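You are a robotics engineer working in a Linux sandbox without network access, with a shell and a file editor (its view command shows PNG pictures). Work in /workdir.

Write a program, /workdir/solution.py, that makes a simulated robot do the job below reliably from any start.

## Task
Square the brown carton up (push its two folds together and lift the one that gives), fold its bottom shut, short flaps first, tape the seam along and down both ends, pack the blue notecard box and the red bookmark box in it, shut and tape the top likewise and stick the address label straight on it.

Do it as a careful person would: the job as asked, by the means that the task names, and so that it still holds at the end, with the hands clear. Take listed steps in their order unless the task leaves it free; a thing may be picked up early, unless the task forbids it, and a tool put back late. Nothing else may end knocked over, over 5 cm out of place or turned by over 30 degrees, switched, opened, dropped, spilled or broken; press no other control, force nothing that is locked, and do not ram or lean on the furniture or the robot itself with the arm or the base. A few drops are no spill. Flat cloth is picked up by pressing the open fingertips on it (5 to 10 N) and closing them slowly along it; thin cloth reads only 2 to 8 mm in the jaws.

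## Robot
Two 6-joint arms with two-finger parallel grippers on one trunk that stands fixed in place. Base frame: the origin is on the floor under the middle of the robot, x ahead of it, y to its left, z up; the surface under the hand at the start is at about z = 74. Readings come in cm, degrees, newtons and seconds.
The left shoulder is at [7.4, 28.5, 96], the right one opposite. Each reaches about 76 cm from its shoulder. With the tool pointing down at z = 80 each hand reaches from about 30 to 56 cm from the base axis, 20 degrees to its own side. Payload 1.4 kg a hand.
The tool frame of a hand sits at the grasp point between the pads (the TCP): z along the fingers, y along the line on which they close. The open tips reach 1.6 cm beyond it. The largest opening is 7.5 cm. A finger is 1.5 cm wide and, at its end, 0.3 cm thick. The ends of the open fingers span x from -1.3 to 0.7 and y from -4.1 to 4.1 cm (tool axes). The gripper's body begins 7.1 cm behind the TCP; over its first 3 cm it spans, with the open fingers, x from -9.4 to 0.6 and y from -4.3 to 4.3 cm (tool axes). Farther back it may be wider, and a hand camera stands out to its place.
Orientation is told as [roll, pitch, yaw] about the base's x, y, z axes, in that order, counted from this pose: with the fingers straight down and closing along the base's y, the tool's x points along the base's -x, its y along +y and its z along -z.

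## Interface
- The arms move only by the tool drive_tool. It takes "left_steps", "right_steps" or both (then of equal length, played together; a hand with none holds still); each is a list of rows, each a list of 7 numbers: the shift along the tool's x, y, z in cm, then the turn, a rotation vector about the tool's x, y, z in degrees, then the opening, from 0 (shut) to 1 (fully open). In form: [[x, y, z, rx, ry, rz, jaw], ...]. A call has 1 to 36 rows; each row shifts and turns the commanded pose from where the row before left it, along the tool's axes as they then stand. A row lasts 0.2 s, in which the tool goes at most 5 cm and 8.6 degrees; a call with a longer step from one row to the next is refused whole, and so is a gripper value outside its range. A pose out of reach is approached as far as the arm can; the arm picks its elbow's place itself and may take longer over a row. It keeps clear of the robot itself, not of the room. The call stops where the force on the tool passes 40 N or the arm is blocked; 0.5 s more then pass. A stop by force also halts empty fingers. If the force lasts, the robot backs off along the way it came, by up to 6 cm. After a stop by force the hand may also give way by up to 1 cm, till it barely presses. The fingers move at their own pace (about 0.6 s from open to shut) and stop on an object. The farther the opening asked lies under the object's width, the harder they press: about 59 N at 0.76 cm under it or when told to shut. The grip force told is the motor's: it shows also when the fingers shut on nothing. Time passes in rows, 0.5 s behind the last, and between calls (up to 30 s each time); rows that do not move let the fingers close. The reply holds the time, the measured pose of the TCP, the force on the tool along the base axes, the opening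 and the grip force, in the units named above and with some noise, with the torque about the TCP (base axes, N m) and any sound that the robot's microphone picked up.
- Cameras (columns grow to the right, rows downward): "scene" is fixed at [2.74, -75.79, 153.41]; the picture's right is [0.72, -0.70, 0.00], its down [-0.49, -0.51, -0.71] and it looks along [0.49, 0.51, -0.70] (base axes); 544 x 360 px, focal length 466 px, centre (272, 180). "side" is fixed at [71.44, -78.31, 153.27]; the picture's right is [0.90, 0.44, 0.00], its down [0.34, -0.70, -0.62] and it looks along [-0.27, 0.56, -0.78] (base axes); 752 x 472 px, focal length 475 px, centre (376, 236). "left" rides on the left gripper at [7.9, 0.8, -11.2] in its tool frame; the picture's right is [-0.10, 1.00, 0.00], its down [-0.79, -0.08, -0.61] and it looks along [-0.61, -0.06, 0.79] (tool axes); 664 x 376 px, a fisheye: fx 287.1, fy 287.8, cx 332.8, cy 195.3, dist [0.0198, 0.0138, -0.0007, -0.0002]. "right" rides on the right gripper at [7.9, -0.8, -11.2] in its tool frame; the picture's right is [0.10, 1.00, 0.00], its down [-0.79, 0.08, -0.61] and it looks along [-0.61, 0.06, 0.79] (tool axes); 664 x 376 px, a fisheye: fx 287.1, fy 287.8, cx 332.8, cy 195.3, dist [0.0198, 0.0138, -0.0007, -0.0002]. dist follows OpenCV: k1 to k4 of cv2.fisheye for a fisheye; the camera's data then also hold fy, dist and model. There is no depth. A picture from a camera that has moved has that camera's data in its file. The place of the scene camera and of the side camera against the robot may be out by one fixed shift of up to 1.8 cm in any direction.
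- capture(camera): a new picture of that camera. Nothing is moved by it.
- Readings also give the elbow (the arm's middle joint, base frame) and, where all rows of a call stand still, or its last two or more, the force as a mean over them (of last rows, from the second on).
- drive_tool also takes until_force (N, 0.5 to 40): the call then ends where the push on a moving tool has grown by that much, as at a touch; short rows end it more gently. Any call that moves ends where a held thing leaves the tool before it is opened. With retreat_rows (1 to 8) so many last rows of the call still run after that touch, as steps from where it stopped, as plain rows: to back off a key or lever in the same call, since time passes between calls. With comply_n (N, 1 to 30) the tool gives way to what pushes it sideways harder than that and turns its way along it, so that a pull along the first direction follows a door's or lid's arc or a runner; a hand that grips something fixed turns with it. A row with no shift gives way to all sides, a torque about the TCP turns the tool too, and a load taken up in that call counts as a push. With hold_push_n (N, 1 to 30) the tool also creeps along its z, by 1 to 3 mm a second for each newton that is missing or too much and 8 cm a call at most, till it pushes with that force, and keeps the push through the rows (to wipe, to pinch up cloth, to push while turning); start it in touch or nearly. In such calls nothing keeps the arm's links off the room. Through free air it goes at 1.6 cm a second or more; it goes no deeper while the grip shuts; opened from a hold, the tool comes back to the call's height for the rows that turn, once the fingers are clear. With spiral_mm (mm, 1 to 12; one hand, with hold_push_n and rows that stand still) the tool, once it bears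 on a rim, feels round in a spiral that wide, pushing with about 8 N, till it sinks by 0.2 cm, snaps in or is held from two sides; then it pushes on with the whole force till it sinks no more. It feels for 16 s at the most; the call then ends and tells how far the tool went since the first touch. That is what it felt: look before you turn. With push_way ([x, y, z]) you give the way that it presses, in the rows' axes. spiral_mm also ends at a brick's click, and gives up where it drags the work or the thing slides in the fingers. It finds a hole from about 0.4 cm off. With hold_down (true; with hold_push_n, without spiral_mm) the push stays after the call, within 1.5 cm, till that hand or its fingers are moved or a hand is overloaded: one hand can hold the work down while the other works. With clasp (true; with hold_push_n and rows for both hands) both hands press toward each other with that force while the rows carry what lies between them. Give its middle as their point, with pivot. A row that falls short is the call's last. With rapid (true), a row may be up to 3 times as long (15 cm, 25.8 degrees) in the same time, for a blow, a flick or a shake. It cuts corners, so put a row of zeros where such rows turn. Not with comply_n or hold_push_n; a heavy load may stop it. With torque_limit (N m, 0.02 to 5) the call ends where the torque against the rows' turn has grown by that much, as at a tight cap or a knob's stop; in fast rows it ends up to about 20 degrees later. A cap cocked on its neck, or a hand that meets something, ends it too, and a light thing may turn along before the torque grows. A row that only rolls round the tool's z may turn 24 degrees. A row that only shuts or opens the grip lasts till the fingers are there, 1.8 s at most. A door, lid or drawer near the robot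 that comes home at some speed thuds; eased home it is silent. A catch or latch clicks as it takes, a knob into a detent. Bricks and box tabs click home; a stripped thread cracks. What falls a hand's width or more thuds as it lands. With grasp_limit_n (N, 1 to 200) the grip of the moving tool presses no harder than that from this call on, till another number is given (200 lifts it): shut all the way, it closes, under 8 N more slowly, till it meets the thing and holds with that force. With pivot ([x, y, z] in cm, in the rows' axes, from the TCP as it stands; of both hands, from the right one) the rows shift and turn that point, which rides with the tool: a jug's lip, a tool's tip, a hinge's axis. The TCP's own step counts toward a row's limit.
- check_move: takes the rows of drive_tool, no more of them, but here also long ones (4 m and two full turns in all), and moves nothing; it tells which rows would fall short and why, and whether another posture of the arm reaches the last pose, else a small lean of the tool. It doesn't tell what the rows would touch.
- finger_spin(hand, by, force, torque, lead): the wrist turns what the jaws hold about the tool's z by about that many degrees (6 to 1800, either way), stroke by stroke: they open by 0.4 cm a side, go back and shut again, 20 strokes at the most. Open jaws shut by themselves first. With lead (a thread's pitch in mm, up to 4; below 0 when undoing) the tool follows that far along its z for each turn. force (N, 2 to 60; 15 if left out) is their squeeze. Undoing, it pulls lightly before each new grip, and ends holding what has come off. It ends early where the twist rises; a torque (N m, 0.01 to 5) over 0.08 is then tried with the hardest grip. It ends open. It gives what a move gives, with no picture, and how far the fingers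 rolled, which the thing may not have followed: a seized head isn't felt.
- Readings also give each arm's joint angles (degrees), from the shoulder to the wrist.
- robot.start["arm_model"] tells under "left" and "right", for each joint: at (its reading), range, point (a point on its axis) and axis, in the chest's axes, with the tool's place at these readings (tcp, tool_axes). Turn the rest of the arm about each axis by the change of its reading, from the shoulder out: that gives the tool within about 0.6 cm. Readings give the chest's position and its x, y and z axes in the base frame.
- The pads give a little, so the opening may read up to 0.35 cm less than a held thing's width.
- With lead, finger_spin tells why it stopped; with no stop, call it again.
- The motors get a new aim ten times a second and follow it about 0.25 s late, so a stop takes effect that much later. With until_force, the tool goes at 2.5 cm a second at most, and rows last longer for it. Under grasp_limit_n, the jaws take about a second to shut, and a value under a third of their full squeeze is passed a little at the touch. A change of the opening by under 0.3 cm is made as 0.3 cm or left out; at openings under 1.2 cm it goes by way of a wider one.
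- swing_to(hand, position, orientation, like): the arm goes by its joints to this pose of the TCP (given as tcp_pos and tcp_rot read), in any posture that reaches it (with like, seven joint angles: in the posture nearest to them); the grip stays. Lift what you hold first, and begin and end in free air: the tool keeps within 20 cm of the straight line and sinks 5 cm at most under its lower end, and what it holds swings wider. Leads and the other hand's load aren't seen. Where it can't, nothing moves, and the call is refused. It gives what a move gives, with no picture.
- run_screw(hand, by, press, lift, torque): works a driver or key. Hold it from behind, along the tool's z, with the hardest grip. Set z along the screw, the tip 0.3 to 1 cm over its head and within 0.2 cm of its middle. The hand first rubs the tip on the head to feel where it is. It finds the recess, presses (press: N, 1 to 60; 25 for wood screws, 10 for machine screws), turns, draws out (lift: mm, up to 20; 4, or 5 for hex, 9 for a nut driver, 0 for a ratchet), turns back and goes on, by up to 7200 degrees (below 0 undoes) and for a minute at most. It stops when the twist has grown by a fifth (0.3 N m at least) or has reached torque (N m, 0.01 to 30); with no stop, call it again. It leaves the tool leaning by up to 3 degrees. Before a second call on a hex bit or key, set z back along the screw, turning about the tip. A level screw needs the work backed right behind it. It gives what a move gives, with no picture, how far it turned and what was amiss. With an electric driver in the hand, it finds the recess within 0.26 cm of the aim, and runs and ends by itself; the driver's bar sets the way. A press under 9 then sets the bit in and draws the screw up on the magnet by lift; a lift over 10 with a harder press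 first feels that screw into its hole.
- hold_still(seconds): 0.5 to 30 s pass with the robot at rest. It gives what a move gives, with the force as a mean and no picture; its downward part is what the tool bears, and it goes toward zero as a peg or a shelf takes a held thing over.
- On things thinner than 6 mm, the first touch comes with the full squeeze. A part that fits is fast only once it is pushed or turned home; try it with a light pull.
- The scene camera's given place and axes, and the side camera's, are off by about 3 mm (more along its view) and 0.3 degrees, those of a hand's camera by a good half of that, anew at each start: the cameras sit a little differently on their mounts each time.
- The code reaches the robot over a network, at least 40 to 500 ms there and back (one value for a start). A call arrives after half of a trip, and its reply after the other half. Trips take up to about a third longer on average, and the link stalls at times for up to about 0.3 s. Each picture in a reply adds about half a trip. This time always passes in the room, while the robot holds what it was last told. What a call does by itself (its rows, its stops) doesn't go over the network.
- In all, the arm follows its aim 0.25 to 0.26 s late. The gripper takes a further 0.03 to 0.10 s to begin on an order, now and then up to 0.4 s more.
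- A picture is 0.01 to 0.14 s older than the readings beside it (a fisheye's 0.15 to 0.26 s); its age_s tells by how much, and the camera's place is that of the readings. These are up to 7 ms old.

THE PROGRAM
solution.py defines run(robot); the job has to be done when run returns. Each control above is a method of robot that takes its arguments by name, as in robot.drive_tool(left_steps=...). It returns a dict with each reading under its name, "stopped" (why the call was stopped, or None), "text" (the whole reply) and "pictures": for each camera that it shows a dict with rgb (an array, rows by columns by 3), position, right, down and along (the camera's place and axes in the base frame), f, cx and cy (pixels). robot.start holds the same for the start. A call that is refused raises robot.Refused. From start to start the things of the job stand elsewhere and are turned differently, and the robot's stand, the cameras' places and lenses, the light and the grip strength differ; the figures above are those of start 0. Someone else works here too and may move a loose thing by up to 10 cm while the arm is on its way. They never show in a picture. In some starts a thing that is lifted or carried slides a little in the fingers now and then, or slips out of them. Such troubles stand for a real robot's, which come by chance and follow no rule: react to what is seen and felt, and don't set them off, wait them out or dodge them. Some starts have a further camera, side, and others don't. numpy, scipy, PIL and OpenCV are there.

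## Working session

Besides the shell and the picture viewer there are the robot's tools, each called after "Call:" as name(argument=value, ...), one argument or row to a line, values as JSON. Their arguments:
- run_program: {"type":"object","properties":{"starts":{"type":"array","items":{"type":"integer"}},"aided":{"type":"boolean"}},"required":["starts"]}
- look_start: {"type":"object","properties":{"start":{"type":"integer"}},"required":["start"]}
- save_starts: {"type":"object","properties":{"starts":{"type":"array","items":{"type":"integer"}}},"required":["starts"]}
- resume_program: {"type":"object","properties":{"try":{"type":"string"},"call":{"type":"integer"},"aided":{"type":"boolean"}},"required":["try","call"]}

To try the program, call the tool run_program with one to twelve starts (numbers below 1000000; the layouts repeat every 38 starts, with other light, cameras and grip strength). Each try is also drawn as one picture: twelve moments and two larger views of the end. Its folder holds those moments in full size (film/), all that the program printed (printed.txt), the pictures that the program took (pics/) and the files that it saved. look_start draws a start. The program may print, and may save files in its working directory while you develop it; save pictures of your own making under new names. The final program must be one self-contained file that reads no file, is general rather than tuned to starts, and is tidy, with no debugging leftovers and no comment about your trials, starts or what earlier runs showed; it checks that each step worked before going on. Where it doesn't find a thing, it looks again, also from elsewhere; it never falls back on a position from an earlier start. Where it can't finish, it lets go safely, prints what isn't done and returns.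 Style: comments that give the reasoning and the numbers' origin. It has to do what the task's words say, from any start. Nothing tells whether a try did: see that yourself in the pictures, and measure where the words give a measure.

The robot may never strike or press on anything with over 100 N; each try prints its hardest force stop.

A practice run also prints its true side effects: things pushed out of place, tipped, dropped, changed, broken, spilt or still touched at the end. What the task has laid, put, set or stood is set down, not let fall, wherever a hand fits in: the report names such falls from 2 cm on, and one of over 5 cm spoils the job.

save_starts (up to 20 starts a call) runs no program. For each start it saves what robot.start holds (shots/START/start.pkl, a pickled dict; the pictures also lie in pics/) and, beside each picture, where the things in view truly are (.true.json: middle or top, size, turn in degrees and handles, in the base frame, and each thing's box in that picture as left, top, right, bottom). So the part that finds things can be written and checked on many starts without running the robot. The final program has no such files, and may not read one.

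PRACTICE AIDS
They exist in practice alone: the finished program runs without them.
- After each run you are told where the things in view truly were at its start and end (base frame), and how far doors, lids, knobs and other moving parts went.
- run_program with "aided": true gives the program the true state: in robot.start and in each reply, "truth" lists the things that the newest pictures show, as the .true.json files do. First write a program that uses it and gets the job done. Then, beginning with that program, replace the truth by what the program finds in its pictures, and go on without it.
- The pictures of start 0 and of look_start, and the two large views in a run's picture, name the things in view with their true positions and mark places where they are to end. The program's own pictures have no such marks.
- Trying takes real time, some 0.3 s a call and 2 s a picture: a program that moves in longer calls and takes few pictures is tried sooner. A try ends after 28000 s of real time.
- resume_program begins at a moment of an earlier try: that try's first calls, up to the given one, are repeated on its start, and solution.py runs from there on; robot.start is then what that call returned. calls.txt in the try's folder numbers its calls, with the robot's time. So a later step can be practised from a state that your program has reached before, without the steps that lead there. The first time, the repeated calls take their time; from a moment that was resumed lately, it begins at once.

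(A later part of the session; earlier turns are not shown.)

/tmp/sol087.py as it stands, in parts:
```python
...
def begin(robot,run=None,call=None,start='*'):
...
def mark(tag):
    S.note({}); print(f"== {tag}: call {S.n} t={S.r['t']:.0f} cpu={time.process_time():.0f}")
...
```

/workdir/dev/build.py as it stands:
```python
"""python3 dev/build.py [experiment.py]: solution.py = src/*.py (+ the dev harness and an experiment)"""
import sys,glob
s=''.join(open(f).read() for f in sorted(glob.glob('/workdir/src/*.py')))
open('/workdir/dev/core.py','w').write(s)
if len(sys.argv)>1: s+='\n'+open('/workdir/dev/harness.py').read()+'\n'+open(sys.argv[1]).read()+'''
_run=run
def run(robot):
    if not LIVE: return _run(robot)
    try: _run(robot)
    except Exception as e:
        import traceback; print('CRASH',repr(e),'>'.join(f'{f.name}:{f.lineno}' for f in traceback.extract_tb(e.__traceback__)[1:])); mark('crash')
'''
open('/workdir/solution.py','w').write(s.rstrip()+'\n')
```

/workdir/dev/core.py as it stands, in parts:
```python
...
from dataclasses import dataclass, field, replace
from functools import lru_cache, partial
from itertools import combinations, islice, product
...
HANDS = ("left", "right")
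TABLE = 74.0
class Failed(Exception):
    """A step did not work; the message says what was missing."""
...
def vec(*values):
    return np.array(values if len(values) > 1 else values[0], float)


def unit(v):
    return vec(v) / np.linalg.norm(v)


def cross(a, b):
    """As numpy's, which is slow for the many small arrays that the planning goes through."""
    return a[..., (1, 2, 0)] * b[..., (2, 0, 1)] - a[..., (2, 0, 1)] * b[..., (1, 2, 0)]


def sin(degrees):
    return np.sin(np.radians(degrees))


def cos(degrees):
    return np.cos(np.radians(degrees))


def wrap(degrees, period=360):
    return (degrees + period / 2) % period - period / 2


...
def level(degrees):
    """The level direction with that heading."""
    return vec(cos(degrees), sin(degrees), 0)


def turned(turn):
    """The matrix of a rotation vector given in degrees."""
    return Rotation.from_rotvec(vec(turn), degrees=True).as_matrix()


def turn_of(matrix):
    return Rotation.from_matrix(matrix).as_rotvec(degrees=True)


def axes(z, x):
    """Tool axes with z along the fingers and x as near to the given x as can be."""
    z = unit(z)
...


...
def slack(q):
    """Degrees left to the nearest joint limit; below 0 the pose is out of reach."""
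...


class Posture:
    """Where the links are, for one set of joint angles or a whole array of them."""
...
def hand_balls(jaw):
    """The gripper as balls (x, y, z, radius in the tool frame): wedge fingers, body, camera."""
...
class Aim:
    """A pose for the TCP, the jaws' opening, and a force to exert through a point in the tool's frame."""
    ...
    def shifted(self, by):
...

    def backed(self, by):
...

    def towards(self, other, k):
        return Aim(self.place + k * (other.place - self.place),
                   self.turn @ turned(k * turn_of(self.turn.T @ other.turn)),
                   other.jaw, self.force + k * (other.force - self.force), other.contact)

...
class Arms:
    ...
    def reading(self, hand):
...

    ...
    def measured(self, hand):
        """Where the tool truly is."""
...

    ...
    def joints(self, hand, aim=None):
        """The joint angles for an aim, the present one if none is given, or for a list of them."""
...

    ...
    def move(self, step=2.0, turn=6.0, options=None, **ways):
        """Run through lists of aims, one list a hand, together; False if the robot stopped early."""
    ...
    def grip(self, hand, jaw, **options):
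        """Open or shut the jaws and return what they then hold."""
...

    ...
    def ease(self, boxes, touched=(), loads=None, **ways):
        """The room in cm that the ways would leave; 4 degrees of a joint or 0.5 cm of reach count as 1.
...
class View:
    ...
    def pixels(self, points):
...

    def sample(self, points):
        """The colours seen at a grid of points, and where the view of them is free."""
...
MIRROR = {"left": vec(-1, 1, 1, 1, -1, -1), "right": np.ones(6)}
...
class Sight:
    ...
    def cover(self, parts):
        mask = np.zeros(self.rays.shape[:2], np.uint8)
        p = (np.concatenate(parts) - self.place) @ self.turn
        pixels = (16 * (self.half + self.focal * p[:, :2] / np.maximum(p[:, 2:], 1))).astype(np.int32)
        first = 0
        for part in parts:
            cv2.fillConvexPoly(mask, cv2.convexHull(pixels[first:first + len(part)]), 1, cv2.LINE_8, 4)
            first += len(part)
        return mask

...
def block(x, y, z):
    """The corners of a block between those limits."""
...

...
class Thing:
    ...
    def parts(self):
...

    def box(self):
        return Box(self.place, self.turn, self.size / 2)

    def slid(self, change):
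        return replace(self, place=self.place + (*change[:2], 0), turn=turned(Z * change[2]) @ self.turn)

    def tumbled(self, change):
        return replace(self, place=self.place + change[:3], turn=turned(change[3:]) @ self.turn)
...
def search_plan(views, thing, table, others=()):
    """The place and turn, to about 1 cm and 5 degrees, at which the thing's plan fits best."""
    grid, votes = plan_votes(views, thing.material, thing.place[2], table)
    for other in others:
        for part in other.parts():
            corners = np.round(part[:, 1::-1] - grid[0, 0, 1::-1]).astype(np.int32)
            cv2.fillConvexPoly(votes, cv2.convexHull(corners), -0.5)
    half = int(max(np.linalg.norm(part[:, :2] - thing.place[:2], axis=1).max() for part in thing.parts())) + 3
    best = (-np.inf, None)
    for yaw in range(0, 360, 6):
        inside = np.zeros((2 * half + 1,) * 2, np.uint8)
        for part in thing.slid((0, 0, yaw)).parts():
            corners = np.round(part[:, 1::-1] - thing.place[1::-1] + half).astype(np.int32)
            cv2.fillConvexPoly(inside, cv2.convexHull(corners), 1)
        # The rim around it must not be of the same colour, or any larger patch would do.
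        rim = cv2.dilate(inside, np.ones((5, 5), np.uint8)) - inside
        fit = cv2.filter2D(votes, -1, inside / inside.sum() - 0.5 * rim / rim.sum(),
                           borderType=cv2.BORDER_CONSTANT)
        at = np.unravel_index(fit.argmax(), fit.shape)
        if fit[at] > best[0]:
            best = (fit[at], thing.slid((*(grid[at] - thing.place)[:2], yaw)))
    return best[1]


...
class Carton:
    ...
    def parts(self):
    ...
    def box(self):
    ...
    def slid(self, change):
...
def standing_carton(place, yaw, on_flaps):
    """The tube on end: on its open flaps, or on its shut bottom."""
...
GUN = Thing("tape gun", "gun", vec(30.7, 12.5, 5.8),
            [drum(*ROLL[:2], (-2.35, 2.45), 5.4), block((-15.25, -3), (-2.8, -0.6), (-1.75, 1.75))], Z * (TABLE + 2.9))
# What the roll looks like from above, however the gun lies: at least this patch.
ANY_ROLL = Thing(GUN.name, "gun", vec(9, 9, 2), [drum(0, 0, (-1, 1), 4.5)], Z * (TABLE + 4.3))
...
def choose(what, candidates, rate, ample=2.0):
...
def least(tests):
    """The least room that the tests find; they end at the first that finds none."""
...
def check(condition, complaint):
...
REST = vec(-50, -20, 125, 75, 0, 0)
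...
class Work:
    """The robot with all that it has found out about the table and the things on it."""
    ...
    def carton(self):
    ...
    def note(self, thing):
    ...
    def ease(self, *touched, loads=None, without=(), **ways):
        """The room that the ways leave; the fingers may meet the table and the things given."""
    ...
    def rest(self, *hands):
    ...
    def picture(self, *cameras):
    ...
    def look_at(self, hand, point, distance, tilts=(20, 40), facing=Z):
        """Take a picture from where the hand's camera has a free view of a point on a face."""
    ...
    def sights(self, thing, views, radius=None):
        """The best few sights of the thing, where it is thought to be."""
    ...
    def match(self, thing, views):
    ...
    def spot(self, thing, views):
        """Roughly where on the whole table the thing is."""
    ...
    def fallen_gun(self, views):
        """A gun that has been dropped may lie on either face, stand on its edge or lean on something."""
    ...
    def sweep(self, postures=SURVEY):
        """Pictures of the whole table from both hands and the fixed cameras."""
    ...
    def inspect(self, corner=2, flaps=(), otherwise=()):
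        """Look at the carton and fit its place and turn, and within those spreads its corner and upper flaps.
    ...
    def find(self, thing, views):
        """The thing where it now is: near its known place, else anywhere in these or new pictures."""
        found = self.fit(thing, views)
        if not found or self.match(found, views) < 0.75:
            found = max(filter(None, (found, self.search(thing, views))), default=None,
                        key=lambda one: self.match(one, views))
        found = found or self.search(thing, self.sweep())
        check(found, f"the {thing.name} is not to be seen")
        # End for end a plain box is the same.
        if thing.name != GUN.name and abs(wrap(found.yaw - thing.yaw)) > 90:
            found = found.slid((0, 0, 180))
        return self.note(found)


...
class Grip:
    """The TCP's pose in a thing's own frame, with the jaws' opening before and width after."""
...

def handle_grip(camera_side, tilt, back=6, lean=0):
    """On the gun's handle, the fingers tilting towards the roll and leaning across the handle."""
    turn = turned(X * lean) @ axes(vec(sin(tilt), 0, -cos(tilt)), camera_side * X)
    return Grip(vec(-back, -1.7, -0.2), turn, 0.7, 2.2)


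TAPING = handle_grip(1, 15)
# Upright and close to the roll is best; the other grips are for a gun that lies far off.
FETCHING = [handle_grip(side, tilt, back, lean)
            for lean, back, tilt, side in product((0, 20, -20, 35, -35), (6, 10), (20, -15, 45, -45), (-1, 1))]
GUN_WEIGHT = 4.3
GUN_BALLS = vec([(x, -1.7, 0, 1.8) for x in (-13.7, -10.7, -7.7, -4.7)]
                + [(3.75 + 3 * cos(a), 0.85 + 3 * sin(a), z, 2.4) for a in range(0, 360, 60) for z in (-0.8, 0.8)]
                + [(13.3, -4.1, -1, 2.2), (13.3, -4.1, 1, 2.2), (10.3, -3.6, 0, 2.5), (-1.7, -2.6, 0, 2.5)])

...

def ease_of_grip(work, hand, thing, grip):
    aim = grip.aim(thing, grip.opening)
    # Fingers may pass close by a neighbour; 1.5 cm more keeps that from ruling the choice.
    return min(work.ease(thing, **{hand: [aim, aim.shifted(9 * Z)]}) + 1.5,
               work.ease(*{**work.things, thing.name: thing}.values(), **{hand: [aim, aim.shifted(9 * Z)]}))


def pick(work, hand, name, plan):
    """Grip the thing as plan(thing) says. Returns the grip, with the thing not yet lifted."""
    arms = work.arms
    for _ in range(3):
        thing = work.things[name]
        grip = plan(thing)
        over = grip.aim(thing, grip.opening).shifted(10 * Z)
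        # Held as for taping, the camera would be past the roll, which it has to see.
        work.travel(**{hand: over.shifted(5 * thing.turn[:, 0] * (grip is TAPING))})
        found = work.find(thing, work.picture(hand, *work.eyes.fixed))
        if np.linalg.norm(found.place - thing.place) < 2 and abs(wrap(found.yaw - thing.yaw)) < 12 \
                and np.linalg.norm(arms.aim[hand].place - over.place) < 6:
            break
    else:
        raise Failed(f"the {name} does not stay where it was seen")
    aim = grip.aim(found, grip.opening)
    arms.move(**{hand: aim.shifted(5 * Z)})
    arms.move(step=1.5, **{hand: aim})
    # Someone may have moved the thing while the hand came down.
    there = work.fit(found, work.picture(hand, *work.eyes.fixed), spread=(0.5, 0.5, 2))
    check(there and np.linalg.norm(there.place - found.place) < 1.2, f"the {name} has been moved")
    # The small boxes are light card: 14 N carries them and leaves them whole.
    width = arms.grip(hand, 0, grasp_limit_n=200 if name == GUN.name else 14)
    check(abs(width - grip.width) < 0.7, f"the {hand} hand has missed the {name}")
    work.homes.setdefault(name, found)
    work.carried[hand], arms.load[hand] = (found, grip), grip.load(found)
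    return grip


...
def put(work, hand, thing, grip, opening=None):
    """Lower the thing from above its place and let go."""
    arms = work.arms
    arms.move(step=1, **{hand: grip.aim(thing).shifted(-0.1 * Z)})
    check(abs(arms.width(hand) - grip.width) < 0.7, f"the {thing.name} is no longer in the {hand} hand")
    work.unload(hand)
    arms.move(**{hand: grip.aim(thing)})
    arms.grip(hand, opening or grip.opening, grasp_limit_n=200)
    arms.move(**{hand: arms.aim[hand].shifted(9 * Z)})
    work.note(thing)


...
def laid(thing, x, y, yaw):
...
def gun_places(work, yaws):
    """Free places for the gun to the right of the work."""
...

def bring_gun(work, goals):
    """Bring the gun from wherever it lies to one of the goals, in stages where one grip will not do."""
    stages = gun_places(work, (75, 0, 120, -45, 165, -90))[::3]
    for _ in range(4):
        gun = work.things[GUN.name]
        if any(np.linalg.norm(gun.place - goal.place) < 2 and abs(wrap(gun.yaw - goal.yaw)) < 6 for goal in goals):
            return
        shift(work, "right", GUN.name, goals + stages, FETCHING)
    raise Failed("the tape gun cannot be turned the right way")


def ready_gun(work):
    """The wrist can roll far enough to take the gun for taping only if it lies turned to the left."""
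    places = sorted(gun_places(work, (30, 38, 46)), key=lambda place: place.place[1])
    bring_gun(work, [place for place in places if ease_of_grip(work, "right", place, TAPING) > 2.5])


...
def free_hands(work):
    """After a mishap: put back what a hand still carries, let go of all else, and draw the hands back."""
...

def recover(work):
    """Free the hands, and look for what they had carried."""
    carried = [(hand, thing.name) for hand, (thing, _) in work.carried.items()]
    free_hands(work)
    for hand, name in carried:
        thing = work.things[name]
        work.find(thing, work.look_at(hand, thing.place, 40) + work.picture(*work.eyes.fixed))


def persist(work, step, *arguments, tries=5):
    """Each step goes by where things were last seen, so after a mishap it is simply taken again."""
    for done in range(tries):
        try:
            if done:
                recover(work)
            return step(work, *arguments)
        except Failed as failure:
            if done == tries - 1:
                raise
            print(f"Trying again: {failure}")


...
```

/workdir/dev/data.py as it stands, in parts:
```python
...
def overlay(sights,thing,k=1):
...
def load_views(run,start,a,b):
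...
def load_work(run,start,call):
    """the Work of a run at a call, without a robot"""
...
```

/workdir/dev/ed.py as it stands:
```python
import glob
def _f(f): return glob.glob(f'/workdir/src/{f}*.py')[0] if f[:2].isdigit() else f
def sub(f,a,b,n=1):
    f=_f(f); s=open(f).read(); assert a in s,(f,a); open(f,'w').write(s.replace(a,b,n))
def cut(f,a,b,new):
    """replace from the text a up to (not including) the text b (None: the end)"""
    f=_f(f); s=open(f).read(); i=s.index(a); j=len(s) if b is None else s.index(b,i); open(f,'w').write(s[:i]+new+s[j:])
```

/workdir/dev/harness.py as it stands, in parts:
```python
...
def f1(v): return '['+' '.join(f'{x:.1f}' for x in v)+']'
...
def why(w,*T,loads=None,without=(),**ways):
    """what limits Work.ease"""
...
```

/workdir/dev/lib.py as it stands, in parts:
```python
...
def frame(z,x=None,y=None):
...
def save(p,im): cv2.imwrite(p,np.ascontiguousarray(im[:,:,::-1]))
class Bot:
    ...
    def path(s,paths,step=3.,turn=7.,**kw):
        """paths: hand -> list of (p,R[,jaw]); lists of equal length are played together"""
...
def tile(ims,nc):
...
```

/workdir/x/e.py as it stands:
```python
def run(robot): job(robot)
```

```bash
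cd /workdir && PYTHONPATH=dev python3 - <<'E'
from ed import *
sub('40',"""        if not found or self.match(found, views) < 0.75:
            found = max(""","""        if not found or self.match(found, views) < 0.75:
            if thing.name == GUN.name:
                return self.find_gun(views)
            found = max(""")
sub('40',"""        if thing.name != GUN.name and abs(wrap(found.yaw - thing.yaw)) > 90:
            found = found.slid((0, 0, 180))
        return self.note(found)
""","""        return self.note(found.slid((0, 0, 180 * (abs(wrap(found.yaw - thing.yaw)) > 90))))

    def find_gun(self, views):
        \"\"\"A few pictures do for a gun that lies as it should; any other posture takes a look from all round.\"\"\"
        gun = self.fallen_gun(views)
        if not gun or gun.turn[2, 2] < 0.999 or self.match(gun, views) < 0.75:
            self.note(gun or self.things[GUN.name])
            gun = self.fallen_gun(views + self.sweep())
        check(gun, "the tape gun is not to be seen")
        return self.note(gun)

    def look_for(self, hand, name):
        \"\"\"Find a thing that has been dropped.\"\"\"
        self.rest(hand)
        views = self.picture(*self.eyes.fixed) + self.look_at(hand, self.things[name].place, 45)
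        return self.find_gun(views) if name == GUN.name else self.find(self.things[name], views)
""")
sub('10',"""    def towards(self, other, k):""","""    def lifted(self, by):
        \"\"\"Open fingers leave a thing upwards, unless one of them is under it.\"\"\"
        return self.shifted(by * Z) if abs(self.turn[2, 1]) < 0.6 else self.backed(by)

    def towards(self, other, k):""")
cut('50',"def handle_grip(","GUN_WEIGHT =",'''def handle_grip(camera_side, tilt, back=6, lean=0):
    """Across the gun's handle, the fingers tilting towards the roll and leaning about the handle."""
    turn = turned(X * lean) @ axes(vec(sin(tilt), 0, -cos(tilt)), camera_side * X)
    return Grip(vec(-back, -1.7, -0.2), turn, *((0.8, 3.5) if abs(lean) == 90 else (0.7, 2.2)))


def handle_grips(*leans):
    """Upright and close to the roll is best; the other grips are for a gun that lies far off."""
    return [handle_grip(side, tilt, back, lean)
            for lean, back, tilt, side in product(leans, (6, 10), (20, -15, 45, -45), (-1, 1))]


TAPING = handle_grip(1, 15)
''')
cut('50',"def ease_of_grip(","def pick(",'''def ease_of_grip(work, hand, thing, grip):
    aim = grip.aim(thing, grip.opening)
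    balls, way = hand_balls(grip.opening), {hand: [aim, aim.lifted(9)]}
    if (aim.place[2] + balls[:, :3] @ aim.turn[2] - balls[:, 3]).min() < TABLE - 0.6:
        return -9
    # Fingers may pass close by a neighbour; 1.5 cm more keeps that from ruling the choice.
    return min(work.ease(thing, **way) + 1.5, work.ease(*{**work.things, thing.name: thing}.values(), **way))


''')
sub('50',"over = grip.aim(thing, grip.opening).shifted(10 * Z)","over = grip.aim(thing, grip.opening).lifted(10)")
sub('50',"""        if np.linalg.norm(found.place - thing.place) < 2 and abs(wrap(found.yaw - thing.yaw)) < 12 \\
""","""        if np.linalg.norm(found.place - thing.place) < 2 and np.linalg.norm(turn_of(found.turn @ thing.turn.T)) < 12 \\
""")
sub('50',"arms.move(**{hand: aim.shifted(5 * Z)})\n    arms.move(step=1.5","arms.move(**{hand: aim.lifted(5)})\n    arms.move(step=1.5")
sub('50',"arms.move(**{hand: arms.aim[hand].shifted(9 * Z)})\n    work.note(thing)","arms.move(step=1.5, **{hand: arms.aim[hand].lifted(9)})\n    work.note(thing)")
cut('50',"def bring_gun(","def ready_gun(",'''def tilted(gun, edge, angle):
    """The lying gun tilted onto that edge of it, which is given as a direction in its own frame."""
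    turn = gun.turn @ turned(cross(Z, edge) * angle)
    return replace(gun, turn=turn, place=vec(*gun.place[:2], TABLE - (GUN_BALLS[:, :3] @ turn[2] - GUN_BALLS[:, 3]).min()))


def right_gun(work, places):
    """Bring a gun that has fallen on its edge or its wrong face one step nearer to lying as it should."""
    up = work.things[GUN.name].turn[2]
    if up[2] < -0.7:
        # No wrist turns it over in one go, so it is stood on its roll and roller in between.
        goals, grips = [tilted(place, level(39.5), 90) for place in places], handle_grips(180)
    else:
        # Held by its faces it cannot be laid quite flat; it settles by itself once the fingers leave.
        edge = unit(-up * (1, 1, 0))
        goals = places + [tilted(place, edge, angle) for angle in (20, 40) for place in places]
        grips = handle_grips(0, 90, -90)
    shift(work, "right", GUN.name, goals, grips)
    work.look_for("right", GUN.name)


def bring_gun(work, goals):
    """Bring the gun from wherever it lies to one of the goals, in stages where one grip will not do."""
    stages = gun_places(work, (75, 0, 120, -45, 165, -90))[::3]
    for _ in range(6):
        gun = work.things[GUN.name]
        if gun.turn[2, 2] < 0.7:
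            right_gun(work, gun_places(work, (40,))[::3] + stages)
        elif any(np.linalg.norm(gun.place - goal.place) < 2 and np.linalg.norm(turn_of(gun.turn @ goal.turn.T)) < 6
                 for goal in goals):
            return
        else:
            shift(work, "right", GUN.name, goals + stages, handle_grips(0, 20, -20, 35, -35))
    raise Failed("the tape gun cannot be turned the right way")


''')
cut('90',"def recover(","def persist(",'''def recover(work):
    """Free the hands, and look for what they had carried."""
    carried = [(hand, thing.name) for hand, (thing, _) in work.carried.items()]
    free_hands(work)
    for hand, name in carried:
        # The gun is four times as heavy as the carton and may have knocked it aside.
        if name == GUN.name:
            work.inspect()
        work.look_for(hand, name)


''')
E
sed -i 's/s.r\[.heard.\]=.rip.; return s.r/&\n    def swing_to(s,**k): return s.rep()/' dev/mock.py
python3 dev/build.py x/e.py; cat > /tmp/g.py <<'E'
import sys,time; sys.path.insert(0,'/workdir/dev')
from data import *
import core
W=load_work(87,33,297); W.note(standing_carton((41,-17),130,True)); W.arms.aim={h:Aim(*[getattr(Posture(W.arms.mount[h],REST*MIRROR[h]),k) for k in('place','turn')],0) for h in HANDS}
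def shift(work,hand,name,places,grips):
    thing=work.things[name]; usable=[(g,r) for g in grips if (r:=ease_of_grip(work,hand,thing,g))>-1]
    goal,(g,r)=choose('x',product(places,usable),lambda c:min(c[1][1],ease_of_grip(work,hand,c[0],c[1][0])),ample=1.5)
    o.append(f"{np.degrees(np.arccos(goal.turn[2,2])):.0f}/{g.width}:{min(r,ease_of_grip(work,hand,goal,g)):.1f}")
    work.note(laid(GUN,*goal.place[:2],goal.yaw) if goal.turn[2,2]>0.5 else goal)
core.shift=shift; core.Work.look_for=lambda *a:None
for name,edge,ang in(('back',39.5,90),('belly',-96,90),('heel',111,90),('flipped',0,180)):
  for xy in((52,-32),(40,-42)):
    R=[]
    for yaw in range(0,360,60):
        W.note(tilted(laid(GUN,*xy,yaw),level(edge),ang)); o=[]; t=time.time()
        try: ready_gun(W)
        except Failed as e: o.append('FAIL')
        R.append(f'{yaw}: '+' '.join(o)+f' {time.time()-t:.0f}s')
    print(name,xy,' | '.join(R))
E
python3 /tmp/g.py
```

```text
back (52, -32) 0: FAIL 0s | 60: 20/3.5:1.5 0/2.2:2.2 0s | 120: 0/2.2:2.8 0s | 180: 0/2.2:2.6 0s | 240: 20/3.5:2.0 0/2.2:0.2 0/2.2:1.1 0/2.2:1.1 0/2.2:1.1 0/2.2:1.1 FAIL 4s | 300: 20/3.5:2.2 0/2.2:5.4 0s
back (40, -42) 0: 20/3.5:1.5 0/2.2:2.2 0s | 60: 0/2.2:2.4 0s | 120: 0/2.2:1.7 0s | 180: 20/3.5:2.5 0/2.2:0.2 0/2.2:1.1 0/2.2:1.1 0/2.2:1.1 0/2.2:1.1 FAIL 4s | 240: 20/3.5:2.5 0/2.2:0.2 0/2.2:1.1 0/2.2:1.1 0/2.2:1.1 0/2.2:1.1 FAIL 4s | 300: 20/3.5:1.3 0/2.2:5.4 1s
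belly (52, -32) 0: 40/3.5:-0.9 0/2.2:2.1 0s | 60: 40/3.5:0.5 0/2.2:2.1 0s | 120: FAIL 0s | 180: FAIL 0s | 240: FAIL 0s | 300: FAIL 0s
belly (40, -42) 0: 40/3.5:0.5 0/2.2:2.1 0s | 60: 40/3.5:0.5 0/2.2:2.1 0s | 120: FAIL 0s | 180: FAIL 0s | 240: FAIL 0s | 300: 40/3.5:0.5 0/2.2:2.1 0s
heel (52, -32) 0: 20/3.5:2.0 0/2.2:5.4 0s | 60: 20/3.5:3.2 0/2.2:1.8 0/2.2:2.3 1s | 120: 0/2.2:1.7 0s | 180: FAIL 0s | 240: 20/3.5:0.8 0/2.2:5.4 0s | 300: FAIL 0s
heel (40, -42) 0: 20/3.5:2.3 0/2.2:5.4 0s | 60: 20/3.5:3.7 0/2.2:1.8 0/2.2:2.3 1s | 120: 20/3.5:0.5 0/2.2:1.8 0/2.2:2.3 1s | 180: 20/3.5:2.0 0/2.2:1.8 0/2.2:2.3 1s | 240: FAIL 0s | 300: 20/3.5:3.4 0/2.2:5.4 0s
flipped (52, -32) 0: FAIL 0s | 60: FAIL 0s | 120: FAIL 0s | 180: FAIL 0s | 240: 90/2.2:3.3 20/3.5:1.5 0/2.2:2.2 1s | 300: FAIL 0s
flipped (40, -42) 0: FAIL 0s | 60: 90/2.2:1.4 20/3.5:1.5 0/2.2:2.2 1s | 120: 90/2.2:2.9 20/3.5:1.5 0/2.2:2.2 0s | 180: 90/2.2:2.1 20/3.5:1.5 0/2.2:2.2 1s | 240: 90/2.2:2.7 20/3.5:1.5 0/2.2:2.2 1s | 300: FAIL 0s
```

```bash
cd /workdir && cat > /tmp/g2.py <<'E'
import sys,time; sys.path.insert(0,'/workdir/dev')
import core; G=dict(vars(core)); exec(open('/workdir/dev/harness.py').read(),G); why=G['why']
from data import *
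W=load_work(87,33,297); W.note(standing_carton((41,-17),130,True)); W.arms.aim={h:Aim(*[getattr(Posture(W.arms.mount[h],REST*MIRROR[h]),k) for k in('place','turn')],0) for h in HANDS}
print(W.edge,W.things['leaflet'].place,[(p.place[:2].round(),round(p.yaw)) for p in gun_places(W,(75,0,120,-45,165,-90))[::3]])
for name,edge,ang,xy,yaw in(('back',39.5,90,(52,-32),0),('belly',-96,90,(40,-42),120),('belly',-96,90,(40,-42),240),('heel',111,90,(40,-42),240),('flip',0,180,(40,-42),0),('flip',0,180,(52,-32),120)):
    g=W.note(tilted(laid(GUN,*xy,yaw),level(edge),ang)); grips=handle_grips(180) if ang==180 else handle_grips(0,90,-90)
    r=sorted(((ease_of_grip(W,'right',g,k),i) for i,k in enumerate(grips)),reverse=True)[:4]
    print(name,xy,yaw,'hd',round(g.yaw),[(round(float(e),1),i,why(W,g,right=[grips[i].aim(g,.8),grips[i].aim(g,.8).lifted(9)])) for e,i in r])
E
python3 /tmp/g2.py
```

```text
29.00000000000003 [ 93.24 -21.76  83.76] [(array([ 44., -61.]), 75), (array([ 50., -61.]), 75), (array([ 47., -58.]), 75), (array([ 41., -55.]), 75), (array([ 44., -52.]), 75), (array([ 50., -52.]), 75), (array([ 47., -49.]), 75), (array([ 41., -46.]), 75), (array([ 44., -43.]), 75), (array([ 50., -43.]), 75), (array([ 47., -61.]), 0), (array([ 41., -58.]), 0), (array([ 44., -55.]), 0), (array([ 50., -55.]), 0), (array([ 47., -52.]), 0), (array([ 41., -49.]), 0), (array([ 44., -46.]), 0), (array([ 50., -46.]), 0), (array([ 47., -43.]), 0), (array([ 41., -61.]), 120), (array([ 44., -58.]), 120), (array([ 50., -58.]), 120), (array([ 47., -55.]), 120), (array([ 41., -52.]), 120), (array([ 44., -49.]), 120), (array([ 50., -49.]), 120), (array([ 47., -46.]), 120), (array([ 41., -43.]), 120), (array([ 44., -61.]), -45), (array([ 50., -61.]), -45), (array([ 47., -58.]), -45), (array([ 41., -55.]),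 -45), (array([ 44., -52.]), -45), (array([ 50., -52.]), -45), (array([ 47., -49.]), -45), (array([ 41., -46.]), -45), (array([ 44., -43.]), -45), (array([ 50., -43.]), -45), (array([ 47., -61.]), 165), (array([ 41., -58.]), 165), (array([ 44., -55.]), 165), (array([ 50., -55.]), 165), (array([ 47., -52.]), 165), (array([ 41., -49.]), 165), (array([ 44., -46.]), 165), (array([ 50., -46.]), 165), (array([ 47., -43.]), 165), (array([ 41., -61.]), -90), (array([ 44., -58.]), -90), (array([ 50., -58.]), -90), (array([ 47., -55.]), -90), (array([ 41., -52.]), -90), (array([ 44., -49.]), -90), (array([ 50., -49.]), -90), (array([ 47., -46.]), -90), (array([ 41., -43.]), -90)]
back (52, -32) 0 hd -50 [(-6.7, 37, 'rb17-carton@0:-8.2 rb23~tape gu@0:-0.2'), (-6.7, 45, 'rb17-carton@0:-8.2 rb23~tape gu@0:1.5'), (-7.7, 21, 'rJ4=99@1:-2.7 rb18-carton@0:-1.4'), (-9.0, 47, 'rJ4=-161@0:-18.2 rb8-carton@1:-7.8')]
belly (40, -42) 120 hd 114 [(0.7, 35, 'rb23~tape gu@0:0.7 rb17-carton@1:7.1'), (0.7, 43, 'rb23~tape gu@0:0.7 rJ4=59@1:7.2'), (-2.8, 47, 'rb17~tape gu@0:-2.8 rb17-carton@1:6.9'), (-2.8, 39, 'rb17~tape gu@0:-2.8 rb17-carton@0:5.2')]
belly (40, -42) 240 hd -126 [(0.7, 43, 'rb19-carton@1:-0.5 rb23~tape gu@0:0.7'), (0.7, 35, 'rb19-carton@1:0.4 rb23~tape gu@0:0.7'), (-0.2, 34, 'rb20~tape gu@0:-0.2 rb17-carton@0:3.0'), (-0.2, 42, 'rb18~tape gu@0:-0.2 rJ6=111@1:1.7')]
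heel (40, -42) 240 hd -99 [(-1.1, 22, 'rb12~tape gu@0:-1.1 rb17-carton@0:1.5'), (-1.1, 30, 'rb17-carton@0:-1.9 rb12~tape gu@0:-1.1'), (-1.5, 19, 'rb14-carton@0:-3.0 rb22~tape gu@0:4.1'), (-1.6, 31, 'rb17~tape gu@0:-1.6 rb18-carton@0:-1.1')]
flip (40, -42) 0 hd 180 [(5.9, 3, 'rb22~tape gu@0:5.9 rb23-carton@0:9.3'), (5.9, 11, 'rb22~tape gu@0:5.9 rJ4=55@1:8.4'), (0.2, 15, 'rb17~tape gu@0:0.2 rb17~table@0:6.3'), (0.2, 7, 'rb17~tape gu@0:0.2 rb17~table@0:6.3')]
flip (52, -32) 120 hd -60 [(-3.9, 3, 'rb19-carton@0:-5.4 rJ6=-115@1:0.7'), (-4.4, 0, 'rb17-carton@0:-5.9 rb22~tape gu@0:5.8'), (-5.0, 10, 'rb17-carton@0:-6.5 rJ4=80@1:1.9'), (-5.0, 8, 'rb14-carton@0:-6.5 rb22~tape gu@0:5.8')]
```

```bash
cd /workdir && PYTHONPATH=dev python3 - <<'E'
from ed import *
cut('50',"def handle_grips(","GUN_WEIGHT =",'''TAPING = handle_grip(1, 15)
# Upright and close to the roll is best; the other grips are for a gun that lies far off or has fallen.
FETCHING = [handle_grip(side, tilt, back, lean) for lean, back, tilt, side
            in product((0, 90, -90, 180, 20, -20, 35, -35), (6, 10), (20, -15, 45, -45), (-1, 1))]
''')
cut('50',"def right_gun(","def ready_gun(",'''def gun_stages(work):
    """Postures in which the gun can be let go of on its way, each with the one that it then rests in.

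    To be turned over it is stood on its roll and roller in between. Held by its faces it cannot be
    laid quite flat, and settles by itself as the fingers leave.
    """
    flats = [place for yaw in range(0, 360, 30) for place in gun_places(work, [yaw])[2::8]]
    stable = flats + [tilted(flat, *how) for how in ((level(39.5), 90), (Y, 180)) for flat in flats]
    return [*zip(stable, stable),
            *((tilted(flat, edge, angle), flat) for angle, edge in product((25, 45), (Y, -Y)) for flat in flats)]


def next_places(work, goals, room):
    """Of the places that one grip can take the gun to, those from which the fewest more lead to a goal."""
    def grips_at(gun):
        return {k for k, grip in enumerate(FETCHING) if ease_of_grip(work, "right", gun, grip) > room}

    now, places, stages = grips_at(work.things[GUN.name]), goals, None
    while now and places:
        arriving = set().union(*map(grips_at, places))
        if arriving & now:
            return places
        stages = [(stage, grips_at(resting)) for stage, resting in gun_stages(work)] if stages is None else stages
        places = [stage for stage, leaving in stages if leaving & arriving]
        stages = [(stage, leaving) for stage, leaving in stages if not leaving & arriving]
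    return []


def bring_gun(work, goals):
    """Bring the gun from however it lies to one of the goals, in stages where one grip will not do."""
    for _ in range(6):
        gun = work.things[GUN.name]
        if any(np.linalg.norm(gun.place - goal.place) < 2 and np.linalg.norm(turn_of(gun.turn @ goal.turn.T)) < 6
               for goal in goals):
            return
        places = next_places(work, goals[:12], 0.7) or next_places(work, goals[:12], -1)
        if shift(work, "right", GUN.name, places, FETCHING).turn[2, 2] < 0.99:
            work.look_for("right", GUN.name)
    raise Failed("the tape gun cannot be turned the right way")


''')
E
python3 dev/build.py x/e.py; sed -i 's/^    work.note(laid(GUN,\*goal.place.*/&; return goal/; s/for xy in((52,-32),(40,-42))/for xy in((54,-38),(40,-45))/; s/range(0,360,60)/range(0,360,90)/' /tmp/g.py; time python3 /tmp/g.py
```

```text
Still running in the background as job /tmp/bash_jobs.1000/0dd7e54c2a77 (pid 14755).
```

```bash
cat /tmp/bash_jobs.1000/0dd7e54c2a77/stdout /tmp/bash_jobs.1000/0dd7e54c2a77/stderr; cat /tmp/bash_jobs.1000/0dd7e54c2a77/rc 2>/dev/null; ps aux | grep g.py | head -3
```

```text
agent    14900  0.0  0.0   4320  2644 ?        S    13:29   0:00 grep g.py
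```

```bash
kill -- -$(cat /tmp/bash_jobs.1000/0dd7e54c2a77/pid); cd /workdir && PYTHONPATH=dev python3 - <<'E'
from ed import *
sub('50',"""        return {k for k, grip in enumerate(FETCHING) if ease_of_grip(work, "right", gun, grip) > room}
""","""        reached = slack(work.arms.joints("right", [grip.aim(gun) for grip in FETCHING])) > 0
        return {k for k in np.flatnonzero(reached) if ease_of_grip(work, "right", gun, FETCHING[k]) > room}
""")
sub('50',"""    return min(work.ease(thing, **way) + 1.5, work.ease(*{**work.things, thing.name: thing}.values(), **way))
""","""    return least((lambda: work.ease(thing, **way) + 1.5,
                  lambda: work.ease(*{**work.things, thing.name: thing}.values(), **way)))
""")
sub('30',"""    def box(self):
        corners = (np.concatenate(self.parts()) - self.place) @ self.turn
""","""    def box(self):
        return self.bounds

    @cached_property
    def bounds(self):
        corners = (np.concatenate(self.parts()) - self.place) @ self.turn
""")
sub('00',"from functools import lru_cache, partial","from functools import cached_property, lru_cache, partial")
E
python3 dev/build.py x/e.py; sed -i "s/print(name,xy,' | '.join(R))/print(name,xy,' | '.join(R),flush=True)/" /tmp/g.py; timeout 400 python3 /tmp/g.py
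```

```text
back (54, -38) 0: 90/2.2:2.6 0/2.2:1.7 16s | 90: 0/2.2:2.2 1s | 180: 0/2.2:2.6 1s | 270: 90/3.5:4.1 0/2.2:1.5 16s
back (40, -45) 0: 90/2.2:4.1 0/2.2:2.4 16s | 90: 0/2.2:1.7 1s | 180: 0/2.2:1.5 15s | 270: 90/3.5:1.8 0/2.2:2.6 15s
belly (54, -38) 0: 0/2.2:2.1 1s | 90: 25/3.5:0.7 0/2.2:2.3 16s | 180: FAIL 0s | 270: 0/2.2:-0.7 1s
belly (40, -45) 0: 0/2.2:1.6 1s | 90: 25/3.5:0.7 0/2.2:2.3 16s | 180: 25/3.5:0.7 0/2.2:2.3 16s | 270: 0/2.2:0.8 1s
heel (54, -38) 0: 90/3.5:1.8 0/2.2:2.6 16s | 90: 0/2.2:2.8 0/2.2:2.3 16s | 180: 25/3.5:-0.1 0/2.2:-0.2 16s | 270: 180/2.2:2.2 90/2.2:4.1 0/2.2:2.4 30s
heel (40, -45) 0: 90/3.5:1.8 0/2.2:2.6 15s | 90: 0/2.2:2.8 0/2.2:2.3 15s | 180: 90/3.5:1.7 0/2.2:1.5 15s | 270: 90/3.5:1.8 0/2.2:2.6 15s
flipped (54, -38) 0: 180/2.2:0.2 90/2.2:2.0 0/2.2:2.4 30s | 90: 90/2.2:0.9 0/2.2:2.4 15s | 180: 90/2.2:3.2 0/2.2:2.4 15s | 270: 180/2.2:2.1 90/2.2:4.1 0/2.2:2.4 30s
```

```bash
cd /workdir && cat > x/e.py <<'E'
def run(robot):
    w=begin(robot,87,246,33); A=w.arms
    for h in HANDS:
        A.command[h]=replace(A.reading(h),jaw=A.aim[h].jaw); A.aim[h]=replace(A.measured(h),jaw=A.aim[h].jaw)
    A.adrift=set(HANDS)
    def show(t):
        g=w.things[GUN.name]; T=S.T['red tape gun']; print(f'#{S.n}',t,f1(g.place),f'{g.yaw:.0f}',g.turn[2].round(2),'true',f1(vec(T['centre'])+S.off),T.get('yaw'),T.get('tilt'))
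    s0=shift; l0=Work.look_for
    def s1(*a): r=s0(*a); show('shifted'); return r
    def l1(*a): r=l0(*a); show('found'); return r
    globals()['shift']=s1; Work.look_for=l1
    recover(w); mark('recovered')
    persist(w,ready_gun,tries=2); mark('ready')
    flats=[p for yaw in range(0,360,30) for p in gun_places(w,[yaw])[2::8]]
    for how in((Y,180),(level(-96),90)):
        goals=[tilted(f,*how) for f in flats[::3]]
        for _ in range(3):
            g=shift(w,'right',GUN.name,next_places(w,goals,0.7),FETCHING); w.look_for('right',GUN.name)
            if any(g is k for k in goals): break
        mark('upset')
        persist(w,ready_gun,tries=2); mark('ready')
E
python3 dev/build.py x/e.py
```

```text
(no output)
```

Call:
resume_program(
  try="087_start33",
  call=246,
  aided=true,
)

```text
start 33: the program ran to its end; ended at 640 s after 68 calls; force stops 0; side effects: none; picture: runs/089_start33/film.png
truly, at the start (base frame, cm): brown carton middle [46.6, -14.8, 74.2], turned -90.0 degrees; blue notecard box middle [41.0, 21.1, 75.6], turned 99.0 degrees; brown carton inside top [42.4, -14.8, 81.6], turned -90.0 degrees; red bookmark box middle [41.6, 9.8, 75.3], turned 139.0 degrees; address label middle [56.7, 9.0, 81.5], turned -90.0 degrees; brown carton left bottom flap middle [38.5, -11.5, 74.8], turned to 0.0 degrees (shut 90.0, open 0.0); brown carton front bottom flap middle [38.1, -14.8, 74.2], turned to 0.0 degrees (shut 90.0, open 0.0); brown carton left wall middle [46.6, -11.5, 74.8], turned to 2.0 degrees (shut 90.0, open 0.0); brown carton back bottom flap middle [38.1, -29.2, 75.1], turned to 0.0 degrees (shut 90.0, open 0.0); brown carton back wall middle [46.6, -29.2, 75.1], turned to 178.0 degrees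 (shut 90.0, open 0.0); brown carton left top flap middle [54.7, -11.5, 74.8], turned to 0.0 degrees (shut 90.0, open 0.0); brown carton front top flap middle [55.1, -14.8, 74.2], turned to 0.0 degrees (shut 90.0, open 0.0); brown carton right wall middle [46.6, -32.5, 74.4], turned to 2.0 degrees (shut 90.0, open 0.0); brown carton back top flap middle [55.1, -29.2, 75.1], turned to 0.0 degrees (shut 90.0, open 0.0); label feeder middle [60.2, 9.0, 77.7], turned -90.0 degrees
truly, at the end (base frame, cm): brown carton middle [29.3, -9.9, 86.1], turned -66.0 degrees; blue notecard box middle [41.0, 21.1, 75.6], turned 99.0 degrees; brown carton inside top [36.1, -6.9, 90.4], turned -66.0 degrees; red bookmark box middle [53.0, 24.6, 75.3], turned -135.0 degrees; address label middle [56.7, 9.0, 81.5], turned -90.0 degrees; brown carton right wall middle [40.6, -16.8, 86.1], turned to 88.2 degrees (shut 90.0, open 0.0); brown carton right bottom flap middle [39.1, -13.4, 90.6], turned to 90.0 degrees (shut 90.0, open 0.0); brown carton front bottom flap middle [32.7, -8.4, 90.9], turned to 90.3 degrees (shut 90.0, open 0.0); brown carton front top flap middle [29.4, -9.9, 77.6], turned to 1.3 degrees (shut 90.0, open 0.0); brown carton right top flap middle [40.5, -16.8, 78.0], turned to 1.1 degrees (shut 90.0, open 0.0); red tape gun middle [51.0, -28.8, 82.7], turned 144.0 degrees; brown carton left wall middle [31.8, 2.7, 86.1], turned to 88.2 degrees (shut 90.0, open 0.0); brown carton back bottom flap middle [39.7, -5.7, 90.9], turned to 90.3 degrees (shut 90.0, open 0.0); brown carton left top flap middle [31.8, 2.6, 78.0], turned to 0.6 degrees (shut 90.0, open 0.0); brown carton left bottom flap middle [33.2, -0.7, 90.6], turned to 90.0 degrees (shut 90.0, open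 0.0)
truly, parts that move: brown carton left bottom flap turns from 90 (shut) to 0 (open) degrees: 0 at the start, -17 to 144.2 on the way, 90 at the end; brown carton front bottom flap turns from 90 (shut) to 0 (open) degrees: 0 at the start, -4 to 90.3 on the way, 90.3 at the end; brown carton left wall turns from 90 (shut) to 0 (open) degrees: 2 at the start, 2 to 103 on the way, 88.2 at the end; brown carton back bottom flap turns from 90 (shut) to 0 (open) degrees: 0 at the start, -25.3 to 90.3 on the way, 90.3 at the end; brown carton back wall turns from 90 (shut) to 0 (open) degrees: 178 at the start, 77 to 178 on the way, 91.8 at the end; brown carton left top flap turns from 90 (shut) to 0 (open) degrees: 0 at the start, 0 to 1.3 on the way, 0.6 at the end; brown carton front top flap turns from 90 (shut) to 0 (open) degrees: 0 at the start, -0.5 to 3.4 on the way, 1.3 at the end; brown carton right wall turns from 90 (shut) to 0 (open) degrees: 2 at the start, 2 to 103 on the way, 88.2 at the end
```

```bash
cd /workdir && ./lg
```

```text
--- 089_start33
 #0 STOP stopped in row 7 (right hand): the held thing left the tool; the commanded pose is now the measured one
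CRASH Failed('the tape gun is not to be seen') run:2720>recover:2443>l1:2718>look_for:1267>find_gun:1260>check:1036
== crash: call 314 t=639
```

```bash
cd /workdir && ls runs/089_start33/views | tr '\n' ' '; cat > /tmp/g.py <<'E'
import sys,time; sys.path.insert(0,'/workdir/dev')
from data import *
o=[]
for s,a,b in((33,258,267),(33,258,314)):
    W=load_work(89,s,b); V=load_views(89,s,a,b); t=time.time(); T=W.T['red tape gun']; print(len(V),W.carton.place,W.spot(ANY_ROLL,V).place)
    m=W.match; W.match=lambda *a:1; g=W.fallen_gun(V)
    print(s,b,f'{time.time()-t:.1f}s',g and (g.place.round(1),round(g.yaw),g.turn[2].round(2),round(m(g,V),2)),'true',(vec(T['centre'])+W.off).round(1),T.get('yaw'),T.get('tilt'))
    o+=overlay(W.sights(g,V)[:3],g)
lib.save('/workdir/v/a.png',lib.tile(o,6))
E
python3 /tmp/g.py
```

```text
0257_left.pkl 0260_right.pkl 0262_scene.pkl 0263_side.pkl 0266_scene.pkl 0267_side.pkl 0270_right.pkl 0274_left.pkl 0277_left.pkl 0280_left.pkl 0283_left.pkl 0286_left.pkl 0290_left.pkl 0294_right.pkl 0297_right.pkl 0300_right.pkl 0303_right.pkl 0306_right.pkl 0310_right.pkl 0313_scene.pkl 0314_side.pkl 5 [36.68 -6.94 86.2 ] [ 46.  -25.   78.3]
33 267 1.3s (array([ 51.2, -28.6,  82.8]), 143, array([-0.74, -0.67, -0.01]), np.float64(0.6)) true [ 51.4 -28.8  82.7] 144.0 90
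20 [36.68 -6.94 86.2 ] [ 45.  -25.   78.3]
33 314 1.6s (array([ 51.1, -28.6,  82.7]), 144, array([-0.74, -0.67,  0.  ]), np.float64(0.41)) true [ 51.4 -28.8  82.7] 144.0 90
```

View /workdir/v/a.png

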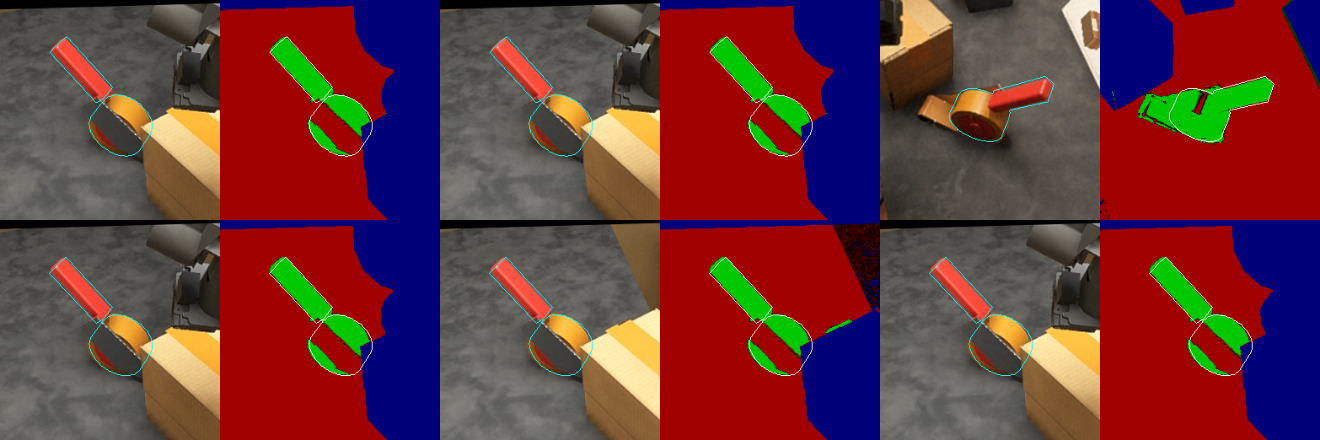

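```bash
cd /workdir && cat > /tmp/g3.py <<'E'
import sys,time; sys.path.insert(0,'/workdir/dev')
from data import *
W=load_work(89,33,314); V=load_views(89,33,258,314); W.match=lambda *a:1; g=W.fallen_gun(V); o=[]
for v in V:
    side=unit(v.place-g.place)@g.turn[:,2]
    if abs(side)>0.45:
        z=-2.8 if side<0 else 2.45
        P=np.stack(np.broadcast_arrays(np.arange(-16,17,1/12)[None,:],np.arange(8,-8,-1/12)[:,None],z),-1)
        c,f=v.sample(g.place+P@g.turn.T)
        if f.mean()>0.7:
            im=np.clip(c*1.5,0,255).astype('u1').copy()
            for x in range(-15,17,5):
                for y in range(-5,8,5): cv2.circle(im,((x+16)*12,(8-y)*12),2,(0,255,0),-1)
            o.append(im); print(v.n,v.camera,round(side,2),end='; ')
lib.save('/workdir/v/a.png',lib.tile(o[:6],3))
E
python3 /tmp/g3.py
```

```text
262 scene 0.5; 263 side -0.64; 266 scene 0.5; 267 side -0.64; 290 left -0.7; 294 right 0.62; 297 right 0.8; 300 right 0.55; 313 scene 0.5; 314 side -0.64; 
```

View /workdir/v/a.png

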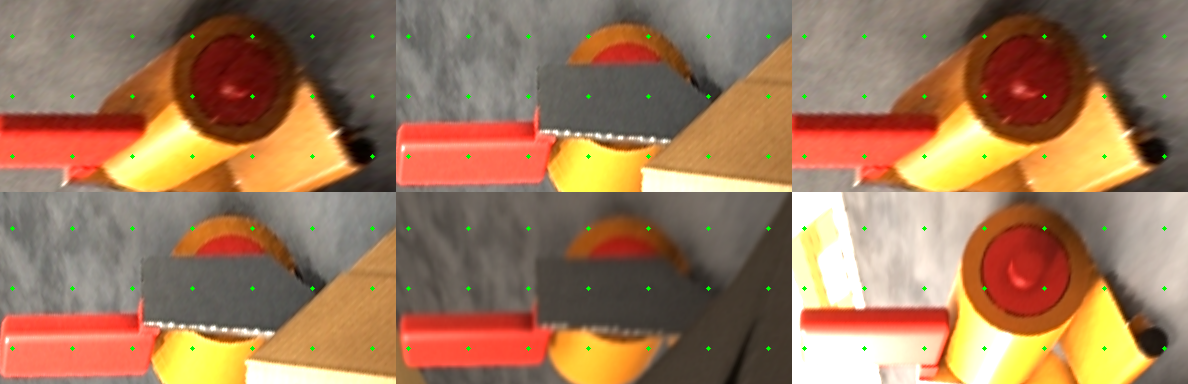

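```bash
cd /workdir && PYTHONPATH=dev python3 - <<'E'
from ed import *
sub('30',"""            cv2.fillConvexPoly(mask, cv2.convexHull(pixels[first:first + len(part)]), 1, cv2.LINE_8, 4)
            first += len(part)
""","""            corners, first = pixels[first:first + len(part)], first + len(part)
            if len(part) > 4:
                cv2.fillConvexPoly(mask, cv2.convexHull(corners), 1, cv2.LINE_8, 4)
            elif cv2.contourArea(corners, oriented=True) < 0:
                # Four corners stand for a plate of bare metal, which from its outer side hides the rest.
                cv2.fillConvexPoly(mask, corners, 0, cv2.LINE_8, 4)
""")
sub('30',"""block((-15.25, -3), (-2.8, -0.6), (-1.75, 1.75))], Z * (TABLE + 2.9))""","""block((-15.25, -3), (-2.8, -0.6), (-1.75, 1.75)),
             vec((-4, 2.7, -2.8), (7.5, 2.7, -2.8), (12, -3.7, -2.8), (-4, -3, -2.8))], Z * (TABLE + 2.9))""")
sub('30',"""        for part in thing.slid((0, 0, yaw)).parts():
""","""        for part in thing.slid((0, 0, yaw)).parts()[:2 if thing.name == GUN.name else None]:
""")
E
python3 dev/build.py x/e.py; python3 /tmp/g.py
```

```text
5 [36.68 -6.94 86.2 ] [ 46.  -25.   78.3]
33 267 1.4s (array([ 51.1, -28.6,  82.8]), 145, array([-0.74, -0.67, -0.02]), np.float64(0.85)) true [ 51.4 -28.8  82.7] 144.0 90
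20 [36.68 -6.94 86.2 ] [ 45.  -25.   78.3]
33 314 1.7s (array([ 51.1, -28.6,  82.7]), 144, array([-0.74, -0.67,  0.  ]), np.float64(0.84)) true [ 51.4 -28.8  82.7] 144.0 90
```

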